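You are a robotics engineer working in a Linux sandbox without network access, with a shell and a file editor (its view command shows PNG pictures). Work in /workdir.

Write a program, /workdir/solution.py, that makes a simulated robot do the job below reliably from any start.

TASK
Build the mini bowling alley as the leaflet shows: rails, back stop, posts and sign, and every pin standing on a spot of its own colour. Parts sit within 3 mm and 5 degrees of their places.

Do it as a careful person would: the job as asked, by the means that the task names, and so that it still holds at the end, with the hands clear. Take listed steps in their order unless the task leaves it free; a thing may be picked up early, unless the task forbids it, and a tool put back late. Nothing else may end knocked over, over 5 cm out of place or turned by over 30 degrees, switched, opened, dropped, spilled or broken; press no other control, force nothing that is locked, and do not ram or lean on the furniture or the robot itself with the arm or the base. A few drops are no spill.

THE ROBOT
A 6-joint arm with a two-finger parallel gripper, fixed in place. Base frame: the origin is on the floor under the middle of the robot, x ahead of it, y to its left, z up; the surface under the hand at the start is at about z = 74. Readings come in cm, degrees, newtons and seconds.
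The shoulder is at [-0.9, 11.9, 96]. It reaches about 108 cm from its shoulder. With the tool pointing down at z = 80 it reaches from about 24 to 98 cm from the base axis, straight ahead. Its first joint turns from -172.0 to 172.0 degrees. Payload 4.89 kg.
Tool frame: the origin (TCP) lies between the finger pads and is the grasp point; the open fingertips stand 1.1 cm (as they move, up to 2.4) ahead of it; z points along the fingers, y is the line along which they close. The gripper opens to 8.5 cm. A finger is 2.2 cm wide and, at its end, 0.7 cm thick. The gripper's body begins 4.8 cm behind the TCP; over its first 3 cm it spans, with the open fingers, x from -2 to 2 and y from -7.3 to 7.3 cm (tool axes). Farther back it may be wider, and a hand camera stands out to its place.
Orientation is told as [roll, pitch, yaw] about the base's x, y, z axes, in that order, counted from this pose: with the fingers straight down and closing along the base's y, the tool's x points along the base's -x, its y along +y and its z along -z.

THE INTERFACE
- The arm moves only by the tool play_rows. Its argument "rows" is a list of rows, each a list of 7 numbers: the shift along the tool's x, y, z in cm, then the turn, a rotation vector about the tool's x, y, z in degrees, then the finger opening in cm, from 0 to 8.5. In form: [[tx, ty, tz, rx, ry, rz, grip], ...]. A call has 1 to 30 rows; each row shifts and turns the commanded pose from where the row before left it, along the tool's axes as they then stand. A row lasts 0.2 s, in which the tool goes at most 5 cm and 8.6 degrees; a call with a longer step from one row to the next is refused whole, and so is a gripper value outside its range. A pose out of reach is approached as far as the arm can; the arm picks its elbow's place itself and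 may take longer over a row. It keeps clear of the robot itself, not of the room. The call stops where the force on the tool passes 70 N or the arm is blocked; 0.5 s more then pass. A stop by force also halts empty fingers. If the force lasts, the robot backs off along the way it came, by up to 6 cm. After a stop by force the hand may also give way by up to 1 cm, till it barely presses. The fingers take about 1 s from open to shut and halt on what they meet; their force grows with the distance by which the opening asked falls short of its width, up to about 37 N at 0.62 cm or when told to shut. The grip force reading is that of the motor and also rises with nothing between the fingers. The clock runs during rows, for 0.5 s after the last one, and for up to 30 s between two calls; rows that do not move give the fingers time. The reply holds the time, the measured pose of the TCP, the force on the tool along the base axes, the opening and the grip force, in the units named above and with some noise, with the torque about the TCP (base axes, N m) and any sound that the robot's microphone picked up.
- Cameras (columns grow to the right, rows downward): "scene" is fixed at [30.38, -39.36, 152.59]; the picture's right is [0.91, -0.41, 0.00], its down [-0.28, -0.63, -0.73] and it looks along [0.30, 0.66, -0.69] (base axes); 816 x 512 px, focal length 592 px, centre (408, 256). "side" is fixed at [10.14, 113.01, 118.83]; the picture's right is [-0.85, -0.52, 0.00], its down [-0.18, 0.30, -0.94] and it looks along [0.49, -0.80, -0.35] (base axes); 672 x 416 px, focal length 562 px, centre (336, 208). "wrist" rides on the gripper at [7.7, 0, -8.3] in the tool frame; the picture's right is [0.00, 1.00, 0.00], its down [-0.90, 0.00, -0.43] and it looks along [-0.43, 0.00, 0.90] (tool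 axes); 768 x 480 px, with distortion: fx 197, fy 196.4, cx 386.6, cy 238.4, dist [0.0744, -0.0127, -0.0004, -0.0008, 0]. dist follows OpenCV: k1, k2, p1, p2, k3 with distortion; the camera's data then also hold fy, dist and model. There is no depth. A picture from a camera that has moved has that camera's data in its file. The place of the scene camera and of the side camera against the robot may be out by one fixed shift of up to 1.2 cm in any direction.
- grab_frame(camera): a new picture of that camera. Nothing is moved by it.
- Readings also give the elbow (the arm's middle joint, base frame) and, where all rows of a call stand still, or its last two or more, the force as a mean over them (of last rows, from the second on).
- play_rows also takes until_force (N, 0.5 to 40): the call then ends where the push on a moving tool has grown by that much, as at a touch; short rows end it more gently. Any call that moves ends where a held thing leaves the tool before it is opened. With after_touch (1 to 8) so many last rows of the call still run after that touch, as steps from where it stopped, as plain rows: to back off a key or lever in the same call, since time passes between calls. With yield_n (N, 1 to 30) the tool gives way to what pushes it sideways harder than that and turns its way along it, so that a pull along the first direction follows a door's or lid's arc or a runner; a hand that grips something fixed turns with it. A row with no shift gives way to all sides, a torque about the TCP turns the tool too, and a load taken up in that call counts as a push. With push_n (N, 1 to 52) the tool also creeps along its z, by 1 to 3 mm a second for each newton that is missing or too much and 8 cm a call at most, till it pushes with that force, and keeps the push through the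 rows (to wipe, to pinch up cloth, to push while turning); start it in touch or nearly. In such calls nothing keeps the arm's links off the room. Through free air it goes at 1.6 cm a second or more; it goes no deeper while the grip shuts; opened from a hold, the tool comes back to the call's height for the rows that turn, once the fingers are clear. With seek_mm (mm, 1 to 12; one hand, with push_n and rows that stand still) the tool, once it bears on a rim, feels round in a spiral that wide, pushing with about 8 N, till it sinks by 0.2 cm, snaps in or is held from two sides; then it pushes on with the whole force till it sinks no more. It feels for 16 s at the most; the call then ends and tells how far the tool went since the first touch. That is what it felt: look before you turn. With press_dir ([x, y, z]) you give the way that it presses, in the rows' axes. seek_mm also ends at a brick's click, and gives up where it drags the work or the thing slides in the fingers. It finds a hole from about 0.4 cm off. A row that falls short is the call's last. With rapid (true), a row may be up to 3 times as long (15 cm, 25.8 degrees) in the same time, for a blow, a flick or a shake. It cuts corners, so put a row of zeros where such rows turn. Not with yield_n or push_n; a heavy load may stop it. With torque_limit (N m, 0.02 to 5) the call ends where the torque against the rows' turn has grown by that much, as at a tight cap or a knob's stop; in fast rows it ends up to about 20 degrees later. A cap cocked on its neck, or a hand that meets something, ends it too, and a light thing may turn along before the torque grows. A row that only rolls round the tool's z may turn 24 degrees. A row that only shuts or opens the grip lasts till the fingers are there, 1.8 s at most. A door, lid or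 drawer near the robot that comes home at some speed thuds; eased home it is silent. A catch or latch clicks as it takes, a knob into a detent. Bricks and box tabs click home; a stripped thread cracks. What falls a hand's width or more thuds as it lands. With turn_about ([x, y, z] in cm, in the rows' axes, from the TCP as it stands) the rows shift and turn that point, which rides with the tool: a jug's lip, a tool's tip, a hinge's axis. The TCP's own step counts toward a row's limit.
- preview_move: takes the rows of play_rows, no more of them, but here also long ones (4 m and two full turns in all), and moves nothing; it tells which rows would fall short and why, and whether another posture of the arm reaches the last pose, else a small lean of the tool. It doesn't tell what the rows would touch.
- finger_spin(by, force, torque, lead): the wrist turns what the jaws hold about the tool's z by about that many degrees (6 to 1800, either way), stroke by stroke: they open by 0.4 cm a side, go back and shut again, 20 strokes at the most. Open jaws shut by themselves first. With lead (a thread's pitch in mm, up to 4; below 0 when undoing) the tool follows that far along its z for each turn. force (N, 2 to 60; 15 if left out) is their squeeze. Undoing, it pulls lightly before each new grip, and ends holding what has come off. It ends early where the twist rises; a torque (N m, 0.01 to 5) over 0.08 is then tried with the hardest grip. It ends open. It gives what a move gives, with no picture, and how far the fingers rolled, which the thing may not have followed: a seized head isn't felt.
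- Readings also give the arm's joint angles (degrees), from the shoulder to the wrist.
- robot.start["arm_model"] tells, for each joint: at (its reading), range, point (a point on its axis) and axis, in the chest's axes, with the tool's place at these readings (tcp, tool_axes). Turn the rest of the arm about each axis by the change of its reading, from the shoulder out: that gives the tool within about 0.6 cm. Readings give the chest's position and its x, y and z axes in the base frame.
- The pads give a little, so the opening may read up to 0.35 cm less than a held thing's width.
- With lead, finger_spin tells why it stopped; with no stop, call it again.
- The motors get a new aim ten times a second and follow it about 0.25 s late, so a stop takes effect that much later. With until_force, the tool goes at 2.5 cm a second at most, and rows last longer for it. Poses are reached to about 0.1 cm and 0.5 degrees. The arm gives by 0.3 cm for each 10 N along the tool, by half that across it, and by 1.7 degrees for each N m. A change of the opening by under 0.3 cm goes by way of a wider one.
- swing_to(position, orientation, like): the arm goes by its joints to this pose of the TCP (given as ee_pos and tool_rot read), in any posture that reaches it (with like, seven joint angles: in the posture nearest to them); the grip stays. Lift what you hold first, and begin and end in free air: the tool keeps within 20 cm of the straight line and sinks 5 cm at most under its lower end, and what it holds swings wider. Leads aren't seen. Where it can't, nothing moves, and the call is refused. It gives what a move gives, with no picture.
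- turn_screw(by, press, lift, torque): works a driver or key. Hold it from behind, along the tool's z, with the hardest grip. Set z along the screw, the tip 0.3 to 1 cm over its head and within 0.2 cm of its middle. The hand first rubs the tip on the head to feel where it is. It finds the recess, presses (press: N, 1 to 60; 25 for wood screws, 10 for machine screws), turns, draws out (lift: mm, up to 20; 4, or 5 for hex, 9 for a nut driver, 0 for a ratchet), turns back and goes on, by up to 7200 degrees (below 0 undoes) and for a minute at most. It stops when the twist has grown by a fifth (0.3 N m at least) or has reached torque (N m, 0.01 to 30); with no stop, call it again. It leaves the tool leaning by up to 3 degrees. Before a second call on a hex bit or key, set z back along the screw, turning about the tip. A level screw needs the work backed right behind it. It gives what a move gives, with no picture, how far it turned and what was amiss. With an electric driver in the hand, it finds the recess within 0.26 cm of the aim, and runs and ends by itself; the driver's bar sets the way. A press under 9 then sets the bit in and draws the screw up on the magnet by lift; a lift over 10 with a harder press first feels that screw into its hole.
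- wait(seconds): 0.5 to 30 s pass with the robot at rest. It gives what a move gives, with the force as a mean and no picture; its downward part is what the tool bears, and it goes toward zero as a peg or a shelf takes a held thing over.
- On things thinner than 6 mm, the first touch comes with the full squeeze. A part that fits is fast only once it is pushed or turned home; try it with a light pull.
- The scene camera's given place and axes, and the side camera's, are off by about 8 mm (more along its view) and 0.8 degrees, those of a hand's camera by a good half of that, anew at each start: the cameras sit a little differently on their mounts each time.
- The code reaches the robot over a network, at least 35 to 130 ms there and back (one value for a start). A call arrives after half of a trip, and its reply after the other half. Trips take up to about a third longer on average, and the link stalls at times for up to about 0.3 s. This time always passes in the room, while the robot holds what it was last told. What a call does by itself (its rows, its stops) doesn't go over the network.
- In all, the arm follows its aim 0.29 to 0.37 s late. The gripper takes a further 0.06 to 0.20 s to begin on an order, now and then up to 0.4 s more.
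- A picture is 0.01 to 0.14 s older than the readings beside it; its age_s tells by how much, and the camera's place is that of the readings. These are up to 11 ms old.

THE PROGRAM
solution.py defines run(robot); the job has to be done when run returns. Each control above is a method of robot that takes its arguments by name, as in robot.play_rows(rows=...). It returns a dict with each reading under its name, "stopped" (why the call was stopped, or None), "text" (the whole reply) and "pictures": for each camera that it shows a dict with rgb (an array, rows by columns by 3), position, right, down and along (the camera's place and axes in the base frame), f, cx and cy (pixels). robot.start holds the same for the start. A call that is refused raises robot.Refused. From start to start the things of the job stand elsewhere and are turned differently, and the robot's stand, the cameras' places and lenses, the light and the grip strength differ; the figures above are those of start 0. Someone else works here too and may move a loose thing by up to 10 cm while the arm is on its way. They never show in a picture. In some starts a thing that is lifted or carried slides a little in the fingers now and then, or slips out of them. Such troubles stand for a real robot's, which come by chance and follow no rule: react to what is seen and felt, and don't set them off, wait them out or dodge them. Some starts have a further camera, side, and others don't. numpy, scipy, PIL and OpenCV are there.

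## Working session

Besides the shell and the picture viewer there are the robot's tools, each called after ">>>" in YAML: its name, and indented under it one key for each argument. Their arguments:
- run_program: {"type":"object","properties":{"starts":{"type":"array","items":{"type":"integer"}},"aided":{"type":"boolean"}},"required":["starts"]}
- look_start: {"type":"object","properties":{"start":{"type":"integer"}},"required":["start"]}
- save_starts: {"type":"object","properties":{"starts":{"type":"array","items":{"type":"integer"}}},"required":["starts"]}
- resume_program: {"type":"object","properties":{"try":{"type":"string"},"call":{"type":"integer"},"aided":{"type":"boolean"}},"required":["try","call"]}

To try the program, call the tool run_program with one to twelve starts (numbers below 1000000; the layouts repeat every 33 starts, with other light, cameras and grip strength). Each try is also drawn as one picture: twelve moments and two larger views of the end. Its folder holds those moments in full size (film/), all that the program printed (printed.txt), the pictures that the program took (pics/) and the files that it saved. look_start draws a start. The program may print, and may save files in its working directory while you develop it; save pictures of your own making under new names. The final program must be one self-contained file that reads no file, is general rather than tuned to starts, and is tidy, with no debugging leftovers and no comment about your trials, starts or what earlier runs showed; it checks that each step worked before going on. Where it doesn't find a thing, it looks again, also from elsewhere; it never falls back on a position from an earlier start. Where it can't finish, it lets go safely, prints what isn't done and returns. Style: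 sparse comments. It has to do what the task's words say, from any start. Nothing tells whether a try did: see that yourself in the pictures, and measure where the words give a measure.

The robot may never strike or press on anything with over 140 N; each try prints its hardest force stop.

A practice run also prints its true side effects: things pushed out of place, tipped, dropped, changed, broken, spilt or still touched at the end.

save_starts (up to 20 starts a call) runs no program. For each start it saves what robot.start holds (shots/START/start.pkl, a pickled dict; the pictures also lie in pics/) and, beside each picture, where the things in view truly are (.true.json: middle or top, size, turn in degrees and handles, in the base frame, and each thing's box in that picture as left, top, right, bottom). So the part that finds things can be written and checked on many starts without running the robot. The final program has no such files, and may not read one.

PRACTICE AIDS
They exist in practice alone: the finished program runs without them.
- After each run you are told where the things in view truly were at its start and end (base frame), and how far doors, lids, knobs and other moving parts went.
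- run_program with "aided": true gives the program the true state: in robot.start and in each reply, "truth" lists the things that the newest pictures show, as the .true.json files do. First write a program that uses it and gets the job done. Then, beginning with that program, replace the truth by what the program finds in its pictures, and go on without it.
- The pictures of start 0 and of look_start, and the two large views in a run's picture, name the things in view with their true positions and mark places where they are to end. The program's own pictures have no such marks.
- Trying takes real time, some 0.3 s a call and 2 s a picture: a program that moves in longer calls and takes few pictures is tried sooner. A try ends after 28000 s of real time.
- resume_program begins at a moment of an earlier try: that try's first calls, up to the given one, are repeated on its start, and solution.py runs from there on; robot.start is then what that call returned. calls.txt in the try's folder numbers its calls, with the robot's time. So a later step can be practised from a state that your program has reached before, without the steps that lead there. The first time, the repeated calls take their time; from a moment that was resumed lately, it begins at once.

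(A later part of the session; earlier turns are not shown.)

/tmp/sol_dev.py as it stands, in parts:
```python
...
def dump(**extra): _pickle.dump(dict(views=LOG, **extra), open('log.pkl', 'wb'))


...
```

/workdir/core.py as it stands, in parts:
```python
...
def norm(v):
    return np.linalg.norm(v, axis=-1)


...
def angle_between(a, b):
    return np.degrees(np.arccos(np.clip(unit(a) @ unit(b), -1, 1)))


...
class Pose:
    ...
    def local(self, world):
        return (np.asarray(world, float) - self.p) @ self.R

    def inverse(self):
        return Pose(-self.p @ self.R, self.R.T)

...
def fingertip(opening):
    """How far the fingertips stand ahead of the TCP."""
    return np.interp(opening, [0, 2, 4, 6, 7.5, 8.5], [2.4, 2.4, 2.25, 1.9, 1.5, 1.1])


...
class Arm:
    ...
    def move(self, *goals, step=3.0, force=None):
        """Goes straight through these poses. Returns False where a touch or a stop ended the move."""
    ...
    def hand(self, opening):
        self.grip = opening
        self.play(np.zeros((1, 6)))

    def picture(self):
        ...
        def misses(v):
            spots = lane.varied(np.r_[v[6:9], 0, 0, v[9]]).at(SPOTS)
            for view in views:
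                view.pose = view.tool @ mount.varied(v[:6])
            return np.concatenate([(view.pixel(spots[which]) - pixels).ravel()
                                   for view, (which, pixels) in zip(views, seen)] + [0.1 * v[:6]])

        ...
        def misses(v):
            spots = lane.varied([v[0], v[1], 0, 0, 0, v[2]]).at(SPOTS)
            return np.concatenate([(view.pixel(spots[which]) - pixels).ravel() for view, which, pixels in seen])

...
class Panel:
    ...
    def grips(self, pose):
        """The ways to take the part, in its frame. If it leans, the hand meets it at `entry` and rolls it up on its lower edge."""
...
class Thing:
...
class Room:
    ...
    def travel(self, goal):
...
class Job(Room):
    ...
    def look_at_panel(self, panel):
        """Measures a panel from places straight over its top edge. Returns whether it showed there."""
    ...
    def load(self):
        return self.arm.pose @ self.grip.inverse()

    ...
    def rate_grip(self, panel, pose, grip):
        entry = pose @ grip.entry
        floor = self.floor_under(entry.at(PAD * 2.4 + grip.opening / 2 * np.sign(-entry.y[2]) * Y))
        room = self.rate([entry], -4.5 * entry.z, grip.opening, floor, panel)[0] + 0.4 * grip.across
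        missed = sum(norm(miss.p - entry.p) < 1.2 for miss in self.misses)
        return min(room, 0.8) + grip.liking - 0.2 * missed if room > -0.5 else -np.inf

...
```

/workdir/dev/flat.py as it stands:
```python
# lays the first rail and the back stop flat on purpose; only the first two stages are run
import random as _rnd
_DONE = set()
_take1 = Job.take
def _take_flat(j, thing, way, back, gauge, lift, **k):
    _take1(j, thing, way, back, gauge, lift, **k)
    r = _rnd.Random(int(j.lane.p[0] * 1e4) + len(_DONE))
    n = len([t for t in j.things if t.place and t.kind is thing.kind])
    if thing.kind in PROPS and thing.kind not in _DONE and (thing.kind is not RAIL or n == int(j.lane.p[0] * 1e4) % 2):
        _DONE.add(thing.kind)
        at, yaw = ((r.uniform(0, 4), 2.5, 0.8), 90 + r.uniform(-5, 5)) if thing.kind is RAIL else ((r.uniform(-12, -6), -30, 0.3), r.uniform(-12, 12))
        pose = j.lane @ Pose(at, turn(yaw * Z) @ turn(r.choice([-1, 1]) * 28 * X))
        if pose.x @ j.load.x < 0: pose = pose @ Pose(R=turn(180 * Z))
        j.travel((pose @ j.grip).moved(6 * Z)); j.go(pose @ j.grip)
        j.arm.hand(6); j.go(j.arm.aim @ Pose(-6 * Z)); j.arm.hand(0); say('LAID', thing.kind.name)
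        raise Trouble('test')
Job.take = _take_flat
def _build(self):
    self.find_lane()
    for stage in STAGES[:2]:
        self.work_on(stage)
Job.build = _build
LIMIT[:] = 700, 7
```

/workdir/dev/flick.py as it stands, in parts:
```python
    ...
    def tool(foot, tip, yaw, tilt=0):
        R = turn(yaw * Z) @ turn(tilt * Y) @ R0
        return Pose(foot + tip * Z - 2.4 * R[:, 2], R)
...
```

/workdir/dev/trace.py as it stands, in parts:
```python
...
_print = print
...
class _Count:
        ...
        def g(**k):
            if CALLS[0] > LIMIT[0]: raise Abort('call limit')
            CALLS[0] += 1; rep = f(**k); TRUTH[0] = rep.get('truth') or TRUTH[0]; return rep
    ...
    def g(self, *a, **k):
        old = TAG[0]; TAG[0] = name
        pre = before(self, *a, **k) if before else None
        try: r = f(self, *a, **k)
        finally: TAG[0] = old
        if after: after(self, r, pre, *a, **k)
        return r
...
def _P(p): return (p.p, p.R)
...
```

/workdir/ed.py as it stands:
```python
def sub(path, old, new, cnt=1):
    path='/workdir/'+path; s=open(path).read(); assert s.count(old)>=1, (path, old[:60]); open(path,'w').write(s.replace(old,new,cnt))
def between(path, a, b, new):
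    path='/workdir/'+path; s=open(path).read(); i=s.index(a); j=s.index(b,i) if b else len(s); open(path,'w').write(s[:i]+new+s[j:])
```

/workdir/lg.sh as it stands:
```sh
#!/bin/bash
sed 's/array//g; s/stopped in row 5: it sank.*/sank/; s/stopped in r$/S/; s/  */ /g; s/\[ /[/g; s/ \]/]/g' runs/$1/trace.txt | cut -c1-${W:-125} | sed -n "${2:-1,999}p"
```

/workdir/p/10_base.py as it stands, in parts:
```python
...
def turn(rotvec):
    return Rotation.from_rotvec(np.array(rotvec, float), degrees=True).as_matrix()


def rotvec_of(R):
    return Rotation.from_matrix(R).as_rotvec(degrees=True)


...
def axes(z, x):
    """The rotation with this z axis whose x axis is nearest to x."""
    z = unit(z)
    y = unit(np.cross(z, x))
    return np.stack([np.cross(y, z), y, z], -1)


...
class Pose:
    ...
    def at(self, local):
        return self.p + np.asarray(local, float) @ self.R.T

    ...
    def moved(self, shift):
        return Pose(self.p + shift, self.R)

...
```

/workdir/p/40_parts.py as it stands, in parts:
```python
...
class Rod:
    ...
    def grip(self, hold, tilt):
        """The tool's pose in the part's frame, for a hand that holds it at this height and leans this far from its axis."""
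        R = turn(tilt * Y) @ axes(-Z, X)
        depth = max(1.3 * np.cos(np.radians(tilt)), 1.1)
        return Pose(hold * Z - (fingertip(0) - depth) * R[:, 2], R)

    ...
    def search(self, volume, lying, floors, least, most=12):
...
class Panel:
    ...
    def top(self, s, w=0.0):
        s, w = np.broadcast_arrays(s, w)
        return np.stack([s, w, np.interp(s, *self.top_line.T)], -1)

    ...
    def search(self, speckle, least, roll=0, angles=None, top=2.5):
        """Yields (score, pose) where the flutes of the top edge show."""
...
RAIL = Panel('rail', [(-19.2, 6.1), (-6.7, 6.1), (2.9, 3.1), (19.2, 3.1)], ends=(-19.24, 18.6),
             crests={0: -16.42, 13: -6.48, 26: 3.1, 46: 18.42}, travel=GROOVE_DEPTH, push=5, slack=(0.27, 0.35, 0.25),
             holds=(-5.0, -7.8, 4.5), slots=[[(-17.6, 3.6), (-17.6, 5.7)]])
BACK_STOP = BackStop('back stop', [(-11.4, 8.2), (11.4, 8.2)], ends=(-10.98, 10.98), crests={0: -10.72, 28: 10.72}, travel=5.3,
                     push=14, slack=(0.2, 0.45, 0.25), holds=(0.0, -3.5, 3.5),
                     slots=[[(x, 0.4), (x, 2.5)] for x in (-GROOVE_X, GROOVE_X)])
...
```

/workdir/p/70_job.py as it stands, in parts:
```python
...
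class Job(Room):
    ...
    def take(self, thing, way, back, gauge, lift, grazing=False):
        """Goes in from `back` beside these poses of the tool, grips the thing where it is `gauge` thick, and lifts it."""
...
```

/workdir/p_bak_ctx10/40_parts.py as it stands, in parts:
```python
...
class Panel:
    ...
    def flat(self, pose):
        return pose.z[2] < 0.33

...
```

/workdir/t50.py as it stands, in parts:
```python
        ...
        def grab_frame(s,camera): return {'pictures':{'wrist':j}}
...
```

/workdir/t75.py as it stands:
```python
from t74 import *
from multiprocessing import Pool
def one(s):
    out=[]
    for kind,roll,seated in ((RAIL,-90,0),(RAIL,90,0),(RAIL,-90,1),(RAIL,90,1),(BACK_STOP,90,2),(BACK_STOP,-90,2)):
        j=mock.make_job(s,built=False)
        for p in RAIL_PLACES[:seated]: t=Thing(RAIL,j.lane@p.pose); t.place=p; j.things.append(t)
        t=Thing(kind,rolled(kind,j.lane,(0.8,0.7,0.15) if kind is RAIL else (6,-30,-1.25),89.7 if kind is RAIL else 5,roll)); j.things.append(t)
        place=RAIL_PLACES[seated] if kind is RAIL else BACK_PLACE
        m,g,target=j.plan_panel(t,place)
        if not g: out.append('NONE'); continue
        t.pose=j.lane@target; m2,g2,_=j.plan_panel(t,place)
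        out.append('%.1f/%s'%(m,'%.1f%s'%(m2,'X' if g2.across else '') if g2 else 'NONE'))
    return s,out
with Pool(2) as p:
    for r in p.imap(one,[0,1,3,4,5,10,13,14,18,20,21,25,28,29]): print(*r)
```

```bash
cd /workdir && cat > e3.py <<'EOF'
from ed import sub as S, between as B
P='p/40_parts.py'; J='p/70_job.py'; F='p/50_find.py'
S('p/10_base.py',"return np.maximum(total - 2 * along, 0) / (total + 6 * np.median(total))","return np.clip(3 * (total - 2 * along) / (total + 6 * np.median(total)), 0, 1)")
S(P,"lines.search(model.at(points), weights, angles, floors, 0.05):","lines.search(model.at(points), weights, angles, floors, 0.15, apart=1.0):")
S(F,"np.arange(78.4, 82.1, 0.4))]","np.arange(77.2, 82.1, 0.4))]")
S(F,"for _, pose in itertools.islice(search, 3)]","for _, pose in itertools.islice(search, 4)]")
S(J,"wanted = places[0].kind, len(places), self.things\n","kind = places[0].kind\n            wanted = kind, len(places), self.things + [thing for thing in known if thing.kind is not kind]\n")
B(J,"# Where a panel that fell flat","\n\nclass Job",'''# Where a panel that fell flat is laid so that a finger gets under its top edge: on the rear block, or on the rails' slopes.
PROPS = {RAIL: [Pose((-8.4 * side, -3.3, 1.75), axes(side * X, Y - 0.087 * Z)) for side in (-1, 1)],
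         BACK_STOP: [Pose((0.9, 3.25, 2.5), axes(0.31 * Z - Y, side * X)) for side in (-1, 1)]}
''')
S(P,"holds=(-5.0, -7.8, 4.5)","holds=(-5.0, -7.8, -10.5, 4.5)")
S(P,"(0, 15, 30, 42, 52), (1.8, 1.0)):","(0, 15, 30, 42, 52), (1.9, 1.45, 1.0)):")
S(P,"liking = 0.3 * (bite - 1.8) - (slant / 90) ** 2","liking = (0.3 + slant / 50) * (bite - 1.9) - (slant / 90) ** 2")
S(J,'''            panel.pose = panel.pose @ Pose(R=grip.entry.R @ grip.tool.R.T)
            way.append(panel.pose @ grip.tool)
''','''            edge, roll = kind.top(grip.tool.p[0]), rotvec_of(grip.entry.R @ grip.tool.R.T)
            way += [way[0].moved(panel.pose.R @ (turn(part * roll) @ edge - edge)) for part in (0.18, 0.36, 0.54, 0.72)]
            panel.pose = panel.pose @ Pose(R=turn(roll))
            way.append(panel.pose @ grip.tool)
''')
EOF
python e3.py; python build.py log trace flat; sed -i 's/out.append(.%.1f\/%s.%(m,.*/out.append("%.1f\/%s"%(m,"%.1f s%.0f sl%.0f o%.1f"%(m2,g2.tool.p[0],angle_between(g2.entry.z,g2.tool.z),g2.opening) if g2 else "NONE"))/' t75.py; sed -i 's/\[0,1,3,4,5,10,13,14,18,20,21,25,28,29\]/[0,3,4,5,10,14,26,25]/' t75.py; python t75.py
```

```text
2192 lines DEV
0 ['-0.7/0.3 s-10 sl30 o2.5', '-0.7/0.2 s-10 sl42 o3.1', '-0.7/0.1 s-10 sl52 o3.8', '-1.4/0.2 s-10 sl42 o3.1', '-0.6/0.8 s0 sl15 o1.9', '-0.7/0.8 s0 sl15 o1.9']
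3 ['-0.7/0.2 s-10 sl42 o3.1', '-0.7/0.2 s-10 sl42 o3.1', '-0.7/0.1 s-10 sl52 o3.8', '-1.4/0.2 s-10 sl42 o3.1', '-0.6/0.8 s0 sl15 o1.9', '-0.7/0.8 s0 sl15 o1.9']
4 ['-0.7/0.3 s-10 sl30 o2.5', '-0.7/0.2 s-10 sl42 o3.1', '-0.7/0.1 s-10 sl52 o3.8', '-1.4/0.2 s-10 sl42 o3.1', '-0.6/0.8 s0 sl15 o1.9', '-0.7/0.8 s0 sl15 o1.9']
5 ['-0.7/0.3 s-10 sl30 o2.5', '-0.7/0.2 s-10 sl42 o3.1', '-0.7/0.1 s-10 sl52 o3.8', '-1.4/0.2 s-10 sl42 o3.1', '-0.6/0.8 s0 sl15 o1.9', '-0.7/0.8 s0 sl15 o1.9']
10 ['-0.7/0.3 s-10 sl30 o2.5', '-0.7/0.2 s-10 sl42 o3.1', '-0.7/0.1 s-10 sl52 o3.8', '-1.4/0.2 s-10 sl42 o3.1', '-0.6/0.8 s0 sl15 o1.9', '-0.7/0.8 s0 sl15 o1.9']
14 ['-0.7/0.3 s-10 sl30 o2.5', '-0.7/0.2 s-10 sl42 o3.1', '-0.7/0.1 s-10 sl52 o3.8', '-1.4/0.2 s-10 sl42 o3.1', '-0.6/0.8 s0 sl15 o1.9', '-0.7/0.8 s0 sl15 o1.9']
26 ['-0.7/0.3 s-10 sl30 o2.5', '-0.7/0.2 s-10 sl42 o3.1', '-0.7/0.1 s-10 sl52 o3.8', '-1.4/0.2 s-10 sl42 o3.1', '-0.6/0.8 s0 sl15 o1.9', '-0.7/0.8 s0 sl15 o1.9']
25 ['-0.7/0.3 s-10 sl30 o2.5', '-0.7/0.2 s-10 sl42 o3.1', '-0.7/0.1 s-10 sl52 o3.8', '-1.4/0.2 s-10 sl42 o3.1', '-0.6/0.8 s0 sl15 o1.9', '-0.7/0.8 s0 sl15 o1.9']
```

>>> run_program:
  starts: [56,59,60]
  aided: true

```text
start 56: the program ran to its end; ended at 768 s after 449 calls; force stops 0; side effects: none; picture: runs/030_start56/film.png
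truly, at the start (base frame, cm): side rail middle [55.0, -60.7, 78.2], turned -135.0 degrees; side rail middle [58.0, -63.6, 78.2], turned -135.0 degrees; back stop middle [31.5, -74.6, 79.3], turned -45.0 degrees; dowel post middle [19.4, -79.5, 81.6], turned -135.0 degrees; dowel post middle [23.7, -83.8, 81.6], turned -135.0 degrees; strike sign middle [11.6, -73.7, 77.6], turned -43.0 degrees; red bottle pin middle [63.5, -20.4, 79.1], turned 54.0 degrees; yellow bottle pin middle [77.4, -43.4, 79.1], turned -123.0 degrees; yellow bottle pin middle [74.1, -14.5, 78.2], turned 159.0 degrees; green bottle pin middle [68.0, -16.7, 79.1], turned 142.0 degrees; green bottle pin middle [89.5, -49.6, 78.2], turned -63.0 degrees; green bottle pin middle [57.4, -26.7, 79.1], turned -6.0 degrees; blue bottle pin middle [66.5, -29.6, 79.1], turned 118.0 degrees; blue bottle pin middle [73.2, -21.3, 79.1], turned -161.0 degrees; blue bottle pin middle [86.8, -42.5, 78.2], turned 78.0 degrees; blue bottle pin middle [88.4, -20.6, 78.2], turned 141.0 degrees
truly, at the end (base frame, cm): side rail middle [38.3, -43.0, 78.4], turned -135.0 degrees; side rail middle [52.2, -56.9, 78.4], turned -135.0 degrees; back stop middle [32.8, -62.4, 80.4], turned -45.0 degrees; dowel post middle [19.5, -79.6, 81.6], turned -135.0 degrees; dowel post middle [23.7, -83.8, 81.6], turned -135.0 degrees; strike sign middle [11.6, -73.7, 77.6], turned -43.0 degrees; red bottle pin middle [63.5, -20.4, 79.1], turned 54.0 degrees; yellow bottle pin middle [77.4, -43.4, 79.1], turned -123.0 degrees; yellow bottle pin middle [74.1, -14.5, 78.2], turned 159.0 degrees; green bottle pin middle [68.0, -16.7, 79.1], turned 142.0 degrees; green bottle pin middle [89.5, -49.6, 78.2], turned -63.0 degrees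; green bottle pin middle [57.4, -26.7, 79.1], turned -6.0 degrees; blue bottle pin middle [66.5, -29.6, 79.1], turned 118.0 degrees; blue bottle pin middle [73.2, -21.3, 79.1], turned -161.0 degrees; blue bottle pin middle [86.8, -42.5, 78.2], turned 78.0 degrees; blue bottle pin middle [88.4, -20.6, 78.2], turned 141.0 degrees
[c75] rail: test
[c158] rail: it was not between the fingers
[c221] rail: it was not between the fingers
[c343] back stop: test
[c447] Not done: left post, right post, sign, blue pin on spot 1, blue pin on spot 2, blue pin on spot 3, blue pin on spot 4, green pin on spot 5, green pin on spot 6, green pin on spot 7, yellow pin on spot 8, yellow pin on spot 9, red pin on spot 10
[c447] errors r0.16 r0.16 b0.05 p20.77 p18.43 s23.61 b43.82 b43.29 b43.23 b43.63 g35.08 g35.80 g37.05 y39.06 y36.92 r36.78

start 59: the program ran to its end; ended at 953 s after 566 calls; force stops 0; side effects: none; picture: runs/030_start59/film.png
truly, at the start (base frame, cm): side rail middle [71.8, 21.0, 78.2], turned -90.0 degrees; side rail middle [76.0, 21.0, 78.2], turned -90.0 degrees; back stop middle [65.0, -5.5, 79.3], turned 0.0 degrees; dowel post middle [60.0, -17.5, 81.6], turned -90.0 degrees; dowel post middle [66.0, -17.5, 81.6], turned -90.0 degrees; strike sign middle [52.0, -27.1, 76.7], turned 2.0 degrees; red bottle pin middle [60.1, 45.8, 79.1], turned -3.0 degrees; yellow bottle pin middle [67.6, 56.1, 79.1], turned 169.0 degrees; yellow bottle pin middle [51.1, 53.9, 79.1], turned 14.0 degrees; green bottle pin middle [46.4, 48.6, 79.1], turned -153.0 degrees; green bottle pin middle [47.7, 69.5, 78.2], turned -67.0 degrees; green bottle pin middle [66.1, 62.5, 79.1], turned 2.0 degrees; blue bottle pin middle [56.9, 51.3, 79.1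], turned 13.0 degrees; blue bottle pin middle [56.6, 60.9, 79.1], turned -90.0 degrees; blue bottle pin middle [79.2, 66.9, 78.2], turned 37.0 degrees; blue bottle pin middle [48.2, 62.9, 79.1], turned -26.0 degrees
truly, at the end (base frame, cm): side rail middle [47.3, 21.9, 78.4], turned -90.0 degrees; side rail middle [66.9, 21.8, 78.4], turned -91.0 degrees; back stop middle [56.9, 4.2, 80.4], turned 180.0 degrees; dowel post middle [60.0, -17.5, 81.6], turned -90.0 degrees; dowel post middle [66.0, -17.5, 81.6], turned -90.0 degrees; strike sign middle [52.0, -27.1, 76.7], turned 2.0 degrees; red bottle pin middle [60.1, 45.8, 79.1], turned -3.0 degrees; yellow bottle pin middle [67.6, 56.1, 79.1], turned 169.0 degrees; yellow bottle pin middle [51.1, 53.9, 79.1], turned 14.0 degrees; green bottle pin middle [46.4, 48.6, 79.1], turned -153.0 degrees; green bottle pin middle [47.7, 69.5, 78.2], turned -67.0 degrees; green bottle pin middle [66.1, 62.5, 79.1], turned 2.0 degrees; blue bottle pin middle [56.9, 51.3, 79.1], turned 13.0 degrees; blue bottle pin middle [56.6, 60.9, 79.1], turned -90.0 degrees; blue bottle pin middle [79.2, 66.9, 78.2], turned 37.0 degrees; blue bottle pin middle [48.2, 62.9, 79.1], turned -26.0 degrees
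[c152] rail: test
[c235] rail: it was not between the fingers
[c298] rail: it was not between the fingers
[c361] rail: it was not between the fingers
[c458] back stop: test
[c564] Not done: left post, right post, sign, blue pin on spot 1, blue pin on spot 2, blue pin on spot 3, blue pin on spot 4, green pin on spot 5, green pin on spot 6, green pin on spot 7, yellow pin on spot 8, yellow pin on spot 9, red pin on spot 10
[c564] errors r0.16/2 r0.19/2 b0.19 p21.08 p18.59 s30.89 b43.66 b43.25 b43.30 b43.82 g37.12 g38.17 g39.70 y38.20 y38.94 r26.20

start 60: the program ran to its end; ended at 788 s after 450 calls; force stops 0; side effects: none; picture: runs/030_start60/film.png
truly, at the start (base frame, cm): side rail middle [71.8, 21.0, 78.2], turned -90.0 degrees; side rail middle [76.0, 21.0, 78.2], turned -90.0 degrees; back stop middle [65.0, -5.5, 79.3], turned 0.0 degrees; dowel post middle [60.0, -17.5, 81.6], turned -90.0 degrees; dowel post middle [66.0, -17.5, 81.6], turned -90.0 degrees; strike sign middle [66.5, -11.5, 77.6], turned 0.0 degrees; red bottle pin middle [55.6, 58.4, 79.1], turned 76.0 degrees; yellow bottle pin middle [70.3, 68.5, 78.2], turned 33.0 degrees; yellow bottle pin middle [43.8, 70.5, 75.5], turned 0.0 degrees; green bottle pin middle [63.4, 56.5, 79.1], turned -145.0 degrees; green bottle pin middle [53.8, 48.8, 79.1], turned -3.0 degrees; green bottle pin middle [46.6, 48.0, 79.1], turned 108.0 degrees; blue bottle pin middle [49.4, 55.5, 79.1], turned 80.0 degrees; blue bottle pin middle [56.1, 69.8, 75.5], turned 176.0 degrees; blue bottle pin middle [68.5, 48.0, 79.1], turned 66.0 degrees; blue bottle pin middle [81.4, 59.9, 78.3], turned -131.0 degrees
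truly, at the end (base frame, cm): side rail middle [47.4, 21.8, 78.4], turned -90.0 degrees; side rail middle [67.0, 21.8, 78.4], turned -90.0 degrees; back stop middle [57.3, 4.2, 80.4], turned 180.0 degrees; dowel post middle [60.0, -17.5, 81.6], turned -90.0 degrees; dowel post middle [66.0, -17.5, 81.6], turned -90.0 degrees; strike sign middle [66.5, -11.5, 77.6], turned 0.0 degrees; red bottle pin middle [55.6, 58.4, 79.1], turned 76.0 degrees; yellow bottle pin middle [70.3, 68.5, 78.2], turned 33.0 degrees; yellow bottle pin middle [43.8, 70.5, 75.5], turned 0.0 degrees; green bottle pin middle [63.4, 56.5, 79.1], turned -145.0 degrees; green bottle pin middle [53.8, 48.8, 79.1], turned -3.0 degrees; green bottle pin middle [46.6, 48.0, 79.1], turned 108.0 degrees; blue bottle pin middle [49.4, 55.5, 79.1], turned 80.0 degrees; blue bottle pin middle [56.1, 69.8, 75.5], turned 176.0 degrees; blue bottle pin middle [68.5, 48.0, 79.1], turned 66.0 degrees; blue bottle pin middle [81.4, 59.9, 78.3], turned -131.0 degrees
[c101] rail: test
[c184] rail: it was not between the fingers
[c247] rail: it was not between the fingers
[c342] back stop: test
[c448] Not done: left post, right post, sign, blue pin on spot 1, blue pin on spot 2, blue pin on spot 3, blue pin on spot 4, green pin on spot 5, green pin on spot 6, green pin on spot 7, yellow pin on spot 8, yellow pin on spot 9, red pin on spot 10
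[c448] errors r0.12 r0.13 b0.15 p20.97 p18.61 s19.04 b43.85 b42.19 b40.97 b40.21 g36.55 g37.00 g37.68 y54.88 y53.79 r38.69
```

```bash
cd /workdir && for s in 56 59 60; do W=120 ./lg.sh 030_start$s | grep 'take\|between\|lane moved\|panel rail True.*t[3-9][0-9]' | cut -d' ' -f2- ; echo; done
```

```text
c65 p32] take rail [14.51 0.06 -1.08] tilt 0/0 s -5.0 open 2.0 e[0.1 0.05 0.12] t0.4/0 dyaw -0.0
c133 p61] panel rail True [2.22 2.66 0.2] yaw 89.7 e[-0.03 0.21 0.13] t90.2/90 dyaw -0.3
c133 p61] take rail [2.22 2.66 0.19] tilt 90/0 s 4.5 open 4.3 e[-0.03 0.21 0.13] t90.0/90 dyaw -0.3
c153 p66] panel rail True [8.4 -3.38 1.97] yaw 90.2 e[0. 0.01 0.16] t90.9/90 dyaw 0.2
c153 p66] take rail [8.4 -3.38 1.97] tilt 0/49 s -10.5 open 3.1 e[0.76 0.2 2.21] t49.1/90 dyaw 0.2
c158 p66] >> rail: it was not between the fingers
c216 p94] panel rail True [10.51 -3.15 2.02] yaw 96.2 e[0.01 0.06 0.24] t90.4/89 dyaw 0.2
c216 p94] take rail [10.51 -3.15 2.02] tilt 0/49 s -10.5 open 3.1 e[0.75 0.31 2.28] t48.6/89 dyaw 0.2
c221 p94] >> rail: it was not between the fingers
c279 p122] panel rail True [11.86 -2.61 0.2] yaw 98.9 e[0.07 0.44 0.16] t57.8/58 dyaw -0.1
c279 p122] take rail [11.86 -2.61 0.2] tilt 0/58 s -5.0 open 1.4 e[0.07 0.44 0.16] t57.8/58 dyaw -0.1
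c302 p128] lane moved [-0.02 -0.11 0.] 0.17
c308 p131] take rail [18.72 0.05 -1.09] tilt 0/0 s -5.0 open 2.0 e[0.12 -0.06 0.1] t0.1/0 dyaw -0.0
c322 p135] lane moved [-0.1 -0.04 0.] -0.18
c333 p139] take back stop [7.77 -26.42 -1.07] tilt 0/0 s -0.0 open 2.0 e[0.02 -0.11 0.07] t0.2/0 dyaw 0.0
c401 p168] lane moved [0.07 0.05 0.] -0.04
c401 p168] take back stop [-7.11 -29.08 -0.32] tilt 90/9 s 3.5 open 8.5 e[0.01 -0.01 0.13] t89.9/90 dyaw 0.3
c421 p173] take back stop [0.84 3.26 2.7] tilt 0/59 s 0.0 open 1.9 e[-0.02 0.44 1.15] t59.0/73 dyaw 0.2
c433 p176] lane moved [-0.02 -0.08 0.] 0.03

c113 p56] take rail [14.52 0.02 -1.18] tilt 0/0 s -5.0 open 2.0 e[0.1 0.01 -0.01] t0.1/0 dyaw 0.0
c142 p65] take rail [18.73 0. -1.14] tilt 0/0 s -5.0 open 2.0 e[0.11 -0. 0.04] t0.0/0 dyaw 0.0
c210 p94] panel rail True [0.16 2.57 0.37] yaw 87.7 e[-0. 0.07 0.23] t91.3/90 dyaw -0.3
c210 p94] take rail [0.16 2.57 0.3] tilt 90/0 s 4.5 open 4.3 e[-0. 0.07 0.23] t90.0/90 dyaw -0.3
c230 p99] panel rail True [8.44 -3.33 2.07] yaw 89.9 e[-0.02 0.05 0.18] t92.2/90 dyaw -0.1
c230 p99] take rail [8.44 -3.33 2.07] tilt 0/41 s -10.5 open 3.8 e[1.06 0.26 2.62] t40.5/90 dyaw -0.1
c235 p99] >> rail: it was not between the fingers
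c293 p127] panel rail True [9.44 -3.08 2.33] yaw 92.4 e[0.08 0.16 0.35] t93.8/90 dyaw 0.4
c293 p127] take rail [9.44 -3.08 2.33] tilt 0/42 s -10.5 open 3.8 e[1.08 0.4 2.82] t42.0/90 dyaw 0.4
c298 p127] >> rail: it was not between the fingers
c356 p155] panel rail True [10.2 -3.2 2.05] yaw 94.7 e[0.04 0.02 0.23] t90.9/90 dyaw -0.2
c356 p155] take rail [10.2 -3.2 2.05] tilt 0/39 s -10.5 open 3.8 e[1.16 0.33 2.65] t39.2/90 dyaw -0.2
c361 p155] >> rail: it was not between the fingers
c419 p183] panel rail True [11.89 -2.99 -0.07] yaw 98.7 e[0.1 0.12 0.07] t55.9/56 dyaw -0.3
c419 p183] take rail [11.89 -2.99 -0.07] tilt 0/56 s -7.8 open 1.4 e[0.1 0.12 0.07] t55.9/56 dyaw -0.3
c437 p188] lane moved [-0.26 0.02 0.] -0.50
c448 p192] take back stop [8.08 -26.52 -1.11] tilt 0/0 s -0.0 open 2.0 e[0.01 -0.09 0.02] t0.1/0 dyaw 0.1
c516 p221] take back stop [-11.75 -31.55 -1.26] tilt 90/4 s 0.0 open 8.5 e[0.07 0.04 0.07] t90.0/90 dyaw 0.2
c537 p226] lane moved [0.07 -0.01 0.] 0.05
c537 p226] take back stop [0.71 3.24 2.69] tilt 0/59 s 0.0 open 1.9 e[0.01 0.43 1.16] t58.5/73 dyaw -0.4

c65 p32] take rail [14.5 0.01 -1.05] tilt 0/0 s -5.0 open 2.0 e[0.09 0.03 0.15] t0.2/0 dyaw 0.1
c78 p36] lane moved [-0.22 -0.05 0.] -0.06
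c91 p41] take rail [18.94 0.09 -1.21] tilt 0/0 s -5.0 open 2.0 e[0.1 0.04 -0.01] t0.1/0 dyaw -0.0
c159 p70] panel rail True [2.24 2.53 0.26] yaw 89.4 e[-0.04 0.13 0.18] t90.6/90 dyaw 0.3
c159 p70] take rail [2.24 2.53 0.23] tilt 90/0 s 4.5 open 4.3 e[-0.04 0.13 0.18] t90.0/90 dyaw 0.3
c179 p75] panel rail True [8.39 -3.27 2.1] yaw 89.8 e[-0. 0.2 0.3] t90.8/90 dyaw -0.2
c179 p75] take rail [8.39 -3.27 2.1] tilt 0/39 s -10.5 open 3.8 e[1.14 0.33 2.72] t38.9/90 dyaw -0.2
c184 p75] >> rail: it was not between the fingers
c242 p103] panel rail True [9.73 -3.18 2.12] yaw 93.6 e[0.05 0.09 0.33] t90.7/90 dyaw -0.4
c242 p103] take rail [9.73 -3.18 2.12] tilt 0/49 s -10.5 open 3.1 e[0.8 0.27 2.38] t48.8/90 dyaw -0.4
c247 p103] >> rail: it was not between the fingers
c305 p131] panel rail True [12.09 -2.96 -0.1] yaw 98.9 e[0.02 0.1 0.11] t61.2/61 dyaw -0.1
c305 p131] take rail [12.09 -2.96 -0.1] tilt 0/46 s -7.8 open 1.6 e[0.5 0.14 0.75] t46.2/61 dyaw -0.1
c332 p139] take back stop [7.86 -26.51 -1.14] tilt 0/0 s -0.0 open 2.0 e[0.03 -0.05 0.01] t0.1/0 dyaw 0.1
c400 p168] take back stop [-8.76 -30.41 -0.97] tilt 90/6 s -3.5 open 8.5 e[-0.03 -0.05 0.09] t89.8/90 dyaw -0.0
c421 p173] take back stop [0.96 3.25 2.61] tilt 0/58 s 0.0 open 1.9 e[-0.01 0.42 1.11] t58.5/73 dyaw -0.4
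```

```bash
cd /workdir && sed -n 229,238p runs/030_start59/calls.txt | cut -c1-400; ls runs/030_start59
```

```text
229 370.8 s play_rows
230 370.8 s grab_frame
231 376.9 s play_rows
232 381.5 s play_rows
233 383.0 s play_rows
234 384.6 s play_rows
235 386.1 s play_rows
236 387.2 s play_rows
237 388.4 s play_rows
238 390.9 s play_rows
calls.txt
film
film.png
log.pkl
pics
printed.txt
solution.py
trace.txt
```

```bash
cd /workdir && ls dev; cat dev/res*.py 2>/dev/null | head -40; cat build.py
```

```text
drop.py
droppanels.py
flat.py
flick.py
log.py
panels.py
prev.py
scatter.py
survey.py
trace.py
import glob,sys
dev=len(sys.argv)>1
parts=sorted(glob.glob('/workdir/p/[0-9]*.py'))
src=''.join(open(f).read() for f in parts)
open('/workdir/core.py','w').write(src)
if dev: src+=''.join('\n\n'+open(f'/workdir/dev/{n}.py').read() for n in sys.argv[1:])
open('/workdir/solution.py','w').write(src)
print(len(src.splitlines()),'lines', 'DEV' if dev else 'FINAL')
```

```bash
cd /workdir && cat > mkres.py <<'EOF'
"""python mkres.py RUN LAYOUT -> dev/state.py with what a resumed program needs"""
import sys,pickle,numpy as np,base64
d=pickle.load(open(f'runs/{sys.argv[1]}/log.pkl','rb')); st=pickle.load(open(f'shots/{sys.argv[2]}/start.pkl','rb'))
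keep={k:st[k] for k in ('arm_model','chest position','chest axes')}
open('dev/state.py','w').write(f'''
_ST = {keep!r}
_LANE = {[np.array(a).tolist() for a in d['lane']]!r}
_MOUNT = {[np.array(a).tolist() for a in d['mount']]!r}
def resumed(robot):
    start = dict(robot.play_rows(rows=[[0, 0, 0, 0, 0, 0, GRIP0]])); start.update(_ST); start['pictures'] = robot.grab_frame(camera='wrist')['pictures']
    r = _Count(robot); r.start = start
    j = Job(r); j.lane = Pose(*_LANE); j.arm.mount = Pose(*_MOUNT); j.arm.grip = GRIP0
    return j
''')
EOF
python mkres.py 030_start59 26; cat > dev/roll.py <<'EOF'
GRIP0 = 4.0
def tr(j, robot, tag):
    j.arm.picture(); rep = robot.grab_frame(camera='scene')
    t = [t for t in (TRUTH[0] or []) + (rep.get('truth') or []) if 'rail' in t['name'] and j.lane.local(t['centre'])[0] > -8][0]
    _print(tag, 'tool', j.lane.local(j.arm.pose.p), 'open', j.arm.opening, 'F', j.arm.force, 'rail', j.lane.local(t['centre']), t['yaw'], t['tilt'])
def run(robot):
    j = resumed(robot); kind = RAIL
    panel = Thing(RAIL, j.lane @ PROPS[RAIL][0]); j.things.append(panel)
    j.look_at_panel(panel); _print(j.lane.local(panel.pose.p))
    grip = [g for g in kind.grips(panel.pose) if not g.across and abs(g.tool.p[0] + 10.5) < 0.1 and abs(g.opening - 3.81) < 0.1]
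    grip = max(grip, key=lambda g: j.rate_grip(panel, panel.pose, g))
    way = [panel.pose @ grip.entry]
    edge, roll = kind.top(grip.tool.p[0]), rotvec_of(grip.entry.R @ grip.tool.R.T)
    way += [way[0].moved(panel.pose.R @ (turn(part * roll) @ edge - edge)) for part in (0.18, 0.36, 0.54, 0.72)]
    panel.pose = panel.pose @ Pose(R=turn(roll)); way.append(panel.pose @ grip.tool)
    j.arm.grip = grip.opening; j.travel(way[0] @ Pose(-4 * Z)); tr(j, robot, 'back')
    for i, w in enumerate(way):
        j.arm.move(w, step=0.5, force=6); tr(j, robot, i)
    j.arm.hand(0); tr(j, robot, 'shut')
    dump(lane=_P(j.lane), mount=_P(j.arm.mount))
EOF
python build.py log trace state roll
```

```text
2200 lines DEV
```

>>> resume_program:
  try: "030_start59"
  call: 222
  aided: true

```text
start 59: the program ran to its end; ended at 391 s after 34 calls; force stops 0; side effects: none; picture: runs/031_start59/film.png
truly, at the start (base frame, cm): side rail middle [71.8, 21.0, 78.2], turned -90.0 degrees; side rail middle [76.0, 21.0, 78.2], turned -90.0 degrees; back stop middle [65.0, -5.5, 79.3], turned 0.0 degrees; dowel post middle [60.0, -17.5, 81.6], turned -90.0 degrees; dowel post middle [66.0, -17.5, 81.6], turned -90.0 degrees; strike sign middle [52.0, -27.1, 76.7], turned 2.0 degrees; red bottle pin middle [60.1, 45.8, 79.1], turned -3.0 degrees; yellow bottle pin middle [67.6, 56.1, 79.1], turned 169.0 degrees; yellow bottle pin middle [51.1, 53.9, 79.1], turned 14.0 degrees; green bottle pin middle [46.4, 48.6, 79.1], turned -153.0 degrees; green bottle pin middle [47.7, 69.5, 78.2], turned -67.0 degrees; green bottle pin middle [66.1, 62.5, 79.1], turned 2.0 degrees; blue bottle pin middle [56.9, 51.3, 79.1], turned 13.0 degrees; blue bottle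 pin middle [56.6, 60.9, 79.1], turned -90.0 degrees; blue bottle pin middle [79.2, 66.9, 78.2], turned 37.0 degrees; blue bottle pin middle [48.2, 62.9, 79.1], turned -26.0 degrees
truly, at the end (base frame, cm): side rail middle [47.6, 21.8, 78.4], turned -90.0 degrees; side rail middle [63.6, 17.6, 78.1], turned -88.0 degrees; back stop middle [65.0, -5.5, 79.3], turned 0.0 degrees; dowel post middle [60.0, -17.5, 81.6], turned -90.0 degrees; dowel post middle [66.0, -17.5, 81.6], turned -90.0 degrees; strike sign middle [52.0, -27.1, 76.7], turned 2.0 degrees; red bottle pin middle [60.1, 45.8, 79.1], turned -3.0 degrees; yellow bottle pin middle [67.6, 56.1, 79.1], turned 169.0 degrees; yellow bottle pin middle [51.1, 53.9, 79.1], turned 14.0 degrees; green bottle pin middle [46.4, 48.6, 79.1], turned -153.0 degrees; green bottle pin middle [47.7, 69.5, 78.2], turned -67.0 degrees; green bottle pin middle [66.1, 62.5, 79.1], turned 2.0 degrees; blue bottle pin middle [56.9, 51.3, 79.1], turned 13.0 degrees; blue bottle pin middle [56.6, 60.9, 79.1], turned -90.0 degrees; blue bottle pin middle [79.2, 66.9, 78.2], turned 37.0 degrees; blue bottle pin middle [48.2, 62.9, 79.1], turned -26.0 degrees
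[ 8.48 -3.28  2.24]
back tool [  0.13 -13.18   6.82] open 3.88 F [-0.3  0.3  0.3] rail [ 5.44 -3.38  1.77] -90.0 90
0 tool [  2.84 -13.74   4.13] open 3.88 F [ 0.1 -0.8  0.9] rail [ 5.44 -3.38  1.77] -90.0 90
1 tool [  2.93 -13.61   5.15] open 3.88 F [-0.3  0.3  0.4] rail [ 5.44 -3.38  1.87] -90.0 88
2 tool [  3.16 -13.4    6.13] open 3.88 F [-0.3 -1.8  0.5] rail [ 5.64 -3.28  2.37] -89.0 79
3 tool [  3.51 -13.33   7.  ] open 3.88 F [0.7 0.2 0.8] rail [ 6.14 -3.28  2.57] -88.0 73
4 tool [  3.98 -13.21   7.78] open 3.88 F [-0.5  0.6 -0.4] rail [ 6.24 -3.38  1.77] -88.0 90
5 tool [  4.48 -13.29   7.71] open 3.88 F [-0.5  0.6  0.3] rail [ 6.24 -3.38  1.77] -88.0 90
shut tool [  4.47 -13.3    7.71] open 0.0 F [0.1 0.6 0.7] rail [ 6.24 -3.38  1.77] -88.0 90
```

```bash
cd /workdir && cat > e4.py <<'EOF'
from ed import sub as S, between as B
J='p/70_job.py'
S(J,'''            edge, roll = kind.top(grip.tool.p[0]), rotvec_of(grip.entry.R @ grip.tool.R.T)
            way += [way[0].moved(panel.pose.R @ (turn(part * roll) @ edge - edge)) for part in (0.18, 0.36, 0.54, 0.72)]
''','''            edge, roll = kind.top(grip.tool.p[0]), rotvec_of(grip.entry.R @ grip.tool.R.T)
            touching = way[0] @ Pose(min(norm(roll) / 45, 0.9) * np.sign(way[0].y[2]) * Y)
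            way += [touching.moved(panel.pose.R @ (turn(part * roll) @ edge - edge)) for part in (0, 0.2, 0.4, 0.6)]
''')
S('dev/roll.py',"    way += [way[0].moved(panel.pose.R @ (turn(part * roll) @ edge - edge)) for part in (0.18, 0.36, 0.54, 0.72)]\n","""    touching = way[0] @ Pose(min(norm(roll) / 45, 0.9) * np.sign(way[0].y[2]) * Y)
    way += [touching.moved(panel.pose.R @ (turn(part * roll) @ edge - edge)) for part in (0, 0.2, 0.4, 0.6)]
""")
EOF
python e4.py; python build.py log trace state roll
```

```text
2202 lines DEV
```

>>> resume_program:
  try: "030_start59"
  call: 222
  aided: true

```text
start 59: the program ran to its end; ended at 391 s after 34 calls; force stops 0; side effects: none; picture: runs/032_start59/film.png
truly, at the start (base frame, cm): side rail middle [71.8, 21.0, 78.2], turned -90.0 degrees; side rail middle [76.0, 21.0, 78.2], turned -90.0 degrees; back stop middle [65.0, -5.5, 79.3], turned 0.0 degrees; dowel post middle [60.0, -17.5, 81.6], turned -90.0 degrees; dowel post middle [66.0, -17.5, 81.6], turned -90.0 degrees; strike sign middle [52.0, -27.1, 76.7], turned 2.0 degrees; red bottle pin middle [60.1, 45.8, 79.1], turned -3.0 degrees; yellow bottle pin middle [67.6, 56.1, 79.1], turned 169.0 degrees; yellow bottle pin middle [51.1, 53.9, 79.1], turned 14.0 degrees; green bottle pin middle [46.4, 48.6, 79.1], turned -153.0 degrees; green bottle pin middle [47.7, 69.5, 78.2], turned -67.0 degrees; green bottle pin middle [66.1, 62.5, 79.1], turned 2.0 degrees; blue bottle pin middle [56.9, 51.3, 79.1], turned 13.0 degrees; blue bottle pin middle [56.6, 60.9, 79.1], turned -90.0 degrees; blue bottle pin middle [79.2, 66.9, 78.2], turned 37.0 degrees; blue bottle pin middle [48.2, 62.9, 79.1], turned -26.0 degrees
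truly, at the end (base frame, cm): side rail middle [47.6, 21.8, 78.4], turned -90.0 degrees; side rail middle [63.9, 17.5, 78.1], turned -87.0 degrees; back stop middle [65.0, -5.5, 79.3], turned 0.0 degrees; dowel post middle [60.0, -17.5, 81.6], turned -90.0 degrees; dowel post middle [66.0, -17.5, 81.6], turned -90.0 degrees; strike sign middle [52.0, -27.1, 76.7], turned 2.0 degrees; red bottle pin middle [60.1, 45.8, 79.1], turned -3.0 degrees; yellow bottle pin middle [67.6, 56.1, 79.1], turned 169.0 degrees; yellow bottle pin middle [51.1, 53.9, 79.1], turned 14.0 degrees; green bottle pin middle [46.4, 48.6, 79.1], turned -153.0 degrees; green bottle pin middle [47.7, 69.5, 78.2], turned -67.0 degrees; green bottle pin middle [66.1, 62.5, 79.1], turned 2.0 degrees; blue bottle pin middle [56.9, 51.3, 79.1], turned 13.0 degrees; blue bottle pin middle [56.6, 60.9, 79.1], turned -90.0 degrees; blue bottle pin middle [79.2, 66.9, 78.2], turned 37.0 degrees; blue bottle pin middle [48.2, 62.9, 79.1], turned -26.0 degrees
[ 8.47 -3.29  2.23]
back tool [  0.15 -13.25   6.84] open 3.88 F [-0.3  0.3  0.3] rail [ 5.43 -3.37  1.77] -90.0 90
0 tool [  2.87 -13.73   4.06] open 3.88 F [ 0.1 -0.8  0.9] rail [ 5.43 -3.37  1.77] -90.0 90
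1 tool [  3.53 -13.68   4.62] open 3.88 F [-0.3  0.3  0.4] rail [ 5.63 -3.37  1.87] -89.0 88
2 tool [  3.66 -13.44   5.81] open 3.88 F [-0.6  0.6 -0.3] rail [ 5.83 -3.27  2.37] -89.0 79
3 tool [  3.86 -13.32   6.86] open 3.88 F [-0.1 -0.3  0.3] rail [ 6.33 -3.27  2.57] -88.0 73
4 tool [  4.31 -13.31   7.79] open 3.88 F [-0.1  0.3 -0.3] rail [ 6.53 -3.47  1.77] -87.0 90
5 tool [  4.5  -13.27   7.72] open 3.88 F [-0.4 -0.7 -0.5] rail [ 6.53 -3.47  1.77] -87.0 90
shut tool [  4.5  -13.26   7.72] open 0.0 F [0.2 0.9 0.1] rail [ 6.53 -3.47  1.77] -87.0 90
```

```bash
cd /workdir && python - <<'EOF'
from ed import sub as S, between as B
B('dev/roll.py',"    touching = way[0]","    dump(",'''    final = way[0].moved(panel.pose.R @ (turn(roll) @ edge - edge)); final = final.moved(final.y * final.local(panel.pose.at(turn(roll) @ edge))[1])
    j.arm.grip = grip.opening; j.travel(way[0] @ Pose(-4 * Z))
    j.arm.move(way[0], step=0.5, force=6); tr(j, robot, 'entry')
    j.arm.hand(0); tr(j, robot, 'shut')
    for part in (0.33, 0.66, 1):
        j.arm.move(way[0].moved(part * (final.p - way[0].p)), step=0.8); tr(j, robot, (part, j.arm.stopped))
    j.arm.move(final.moved(6 * Z), step=1.2); tr(j, robot, 'up')
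''')
EOF
python build.py log trace state roll
```

```text
2202 lines DEV
```

>>> resume_program:
  try: "030_start59"
  call: 222
  aided: true

```text
start 59: the program ran to its end; ended at 390 s after 29 calls; force stops 0; side effects: bl rail1 is still touched; picture: runs/033_start59/film.png
truly, at the start (base frame, cm): side rail middle [71.8, 21.0, 78.2], turned -90.0 degrees; side rail middle [76.0, 21.0, 78.2], turned -90.0 degrees; back stop middle [65.0, -5.5, 79.3], turned 0.0 degrees; dowel post middle [60.0, -17.5, 81.6], turned -90.0 degrees; dowel post middle [66.0, -17.5, 81.6], turned -90.0 degrees; strike sign middle [52.0, -27.1, 76.7], turned 2.0 degrees; red bottle pin middle [60.1, 45.8, 79.1], turned -3.0 degrees; yellow bottle pin middle [67.6, 56.1, 79.1], turned 169.0 degrees; yellow bottle pin middle [51.1, 53.9, 79.1], turned 14.0 degrees; green bottle pin middle [46.4, 48.6, 79.1], turned -153.0 degrees; green bottle pin middle [47.7, 69.5, 78.2], turned -67.0 degrees; green bottle pin middle [66.1, 62.5, 79.1], turned 2.0 degrees; blue bottle pin middle [56.9, 51.3, 79.1], turned 13.0 degrees; blue bottle pin middle [56.6, 60.9, 79.1], turned -90.0 degrees; blue bottle pin middle [79.2, 66.9, 78.2], turned 37.0 degrees; blue bottle pin middle [48.2, 62.9, 79.1], turned -26.0 degrees
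truly, at the end (base frame, cm): side rail middle [47.6, 21.8, 78.4], turned -90.0 degrees; side rail middle [63.8, 17.7, 86.6], turned -90.0 degrees; back stop middle [65.0, -5.5, 79.3], turned 0.0 degrees; dowel post middle [60.0, -17.5, 81.6], turned -90.0 degrees; dowel post middle [66.0, -17.5, 81.6], turned -90.0 degrees; strike sign middle [52.0, -27.1, 76.7], turned 2.0 degrees; red bottle pin middle [60.1, 45.8, 79.1], turned -3.0 degrees; yellow bottle pin middle [67.6, 56.1, 79.1], turned 169.0 degrees; yellow bottle pin middle [51.1, 53.9, 79.1], turned 14.0 degrees; green bottle pin middle [46.4, 48.6, 79.1], turned -153.0 degrees; green bottle pin middle [47.7, 69.5, 78.2], turned -67.0 degrees; green bottle pin middle [66.1, 62.5, 79.1], turned 2.0 degrees; blue bottle pin middle [56.9, 51.3, 79.1], turned 13.0 degrees; blue bottle pin middle [56.6, 60.9, 79.1], turned -90.0 degrees; blue bottle pin middle [79.2, 66.9, 78.2], turned 37.0 degrees; blue bottle pin middle [48.2, 62.9, 79.1], turned -26.0 degrees
[ 8.51 -3.07  2.28]
entry tool [  2.85 -13.49   3.88] open 3.83 F [-0.4  0.6 -1. ] rail [ 5.42 -3.38  1.77] -90.0 90
shut tool [  2.76 -13.43   4.58] open 1.45 F [-4.7  0.7 14.5] rail [ 5.72 -3.38  2.27] -90.0 80
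(0.33, None) tool [  3.15 -13.28   5.93] open 0.87 F [-6.9  0.7 14.2] rail [ 6.12 -3.28  3.07] -90.0 65
(0.66, None) tool [  3.83 -13.23   6.71] open 0.61 F [-3.4  3.1 17.2] rail [ 6.52 -3.28  3.47] -90.0 54
(1, None) tool [  4.4  -13.2    7.45] open 0.34 F [2.4 1.4 4.4] rail [ 6.82 -3.29  3.97] -90.0 43
up tool [  4.   -13.19  13.85] open 0.3 F [0.2 0.9 0. ] rail [ 6.42 -3.28 10.27] -90.0 42
```

```bash
cd /workdir && cat > e5.py <<'EOF'
from ed import sub as S, between as B
P='p/40_parts.py'; J='p/70_job.py'
S(P,"'liking entry tool gauge opening across', defaults=[False])","'liking entry tool gauge opening across rise', defaults=[False, 0 * Z])")
S(P,"If it leans, the hand meets it at `entry` and rolls it up on its lower edge.","If it leans, the hand pinches it at `entry` and rolls it up as it rises.")
S(P,'''            tool = Pose(top - min(top[2] - 3.9, 0.1) * Z, axes(-Z, side * X))
            R = turn(-np.sign(pose.y[2]) * slant * X) @ tool.R
''','''            tool = Pose(top + (fingertip(0) - bite) * Z, axes(-Z, side * X))
            roll = turn(-np.sign(pose.y[2]) * slant * X)
            R = roll @ tool.R
''')
S(P,"self.GAUGE + 0.9 + bite * tangent))","self.GAUGE + 0.9 + bite * tangent, False, roll @ top - top))")
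S(P,"liking = (0.3 + slant / 50) * (bite - 1.9)","liking = 0.6 * (bite - 1.9)")
B(J,"    def take(self, thing, way","        if grazing and",'''    def take(self, thing, tool, back, gauge, lift, grazing=False, rise=0 * Z):
        """Goes in from `back` beside this pose of the tool, grips the thing where it is `gauge` thick, and lifts it."""
        opening, self.gauge = self.arm.grip, gauge
        self.travel(tool.moved(back))
        reached = self.arm.move(tool, step=0.5, force=6)
''')
S(J,'''            self.arm.hand(0)
        if not reached or not self.gripping:
            self.misses.append(way[0])''','''            self.arm.hand(0)
            if norm(rise) > 0.1:
                self.arm.move(self.arm.aim.moved(rise), step=0.8)
        if not reached or not self.gripping:
            self.misses.append(tool)''')
B(J,"        way, interim = ","        if interim:",'''        entry, rise, interim = panel.pose @ grip.entry, panel.pose.R @ grip.rise, grip.across and kind in PROPS
        panel.pose, self.arm.grip = entry @ grip.tool.inverse(), grip.opening
        self.take(panel, entry, -4 * entry.z, grip.gauge, lift=0 if engaged else 6, grazing=interim, rise=rise)
''')
S(J,"self.take(rod, [tool], back","self.take(rod, tool, back")
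S('dev/trace.py',"angle_between(way[-1].z, -t.pose.z), angle_between(way[-1].z, -Z)), 's %.1f' % t.pose.local(way[-1].p)[0]","angle_between(way.z, -t.pose.z), angle_between(way.z, -Z)), 's %.1f' % t.pose.local(way.p)[0]")
S('dev/flat.py',"    n = len([t for t in j.things if t.place and t.kind is thing.kind])\n    if thing.kind in PROPS and thing.kind not in _DONE and (thing.kind is not RAIL or n == int(j.lane.p[0] * 1e4) % 2):\n        _DONE.add(thing.kind)",
 "    n = len([t for t in j.things if t.place and t.kind is thing.kind])\n    if thing.kind is RAIL and n not in _DONE:\n        _DONE.add(n)")
S('dev/flat.py',"r.choice([-1, 1]) * 28","(-1) ** (n + int(j.lane.p[1] > 0)) * 28")
S('dev/flat.py',"        if pose.x @ j.load.x < 0: pose = pose @ Pose(R=turn(180 * Z))\n","")
S('dev/flat.py',"STAGES[:2]","STAGES[:4]")
S('dev/flat.py',"700, 7","1000, 9")
EOF
python e5.py; python - <<'EOF'
from ed import sub as S
S('dev/drop.py',"DROP = {'post': [0, 1], 'sign': [0], 'pin': [0, 3, 6, 8]}","DROP = {'post': [0, 1], 'sign': [0], 'pin': [0, 3, 6, 8]}")
EOF
python build.py log trace drop flat
```

```text
2217 lines DEV
```

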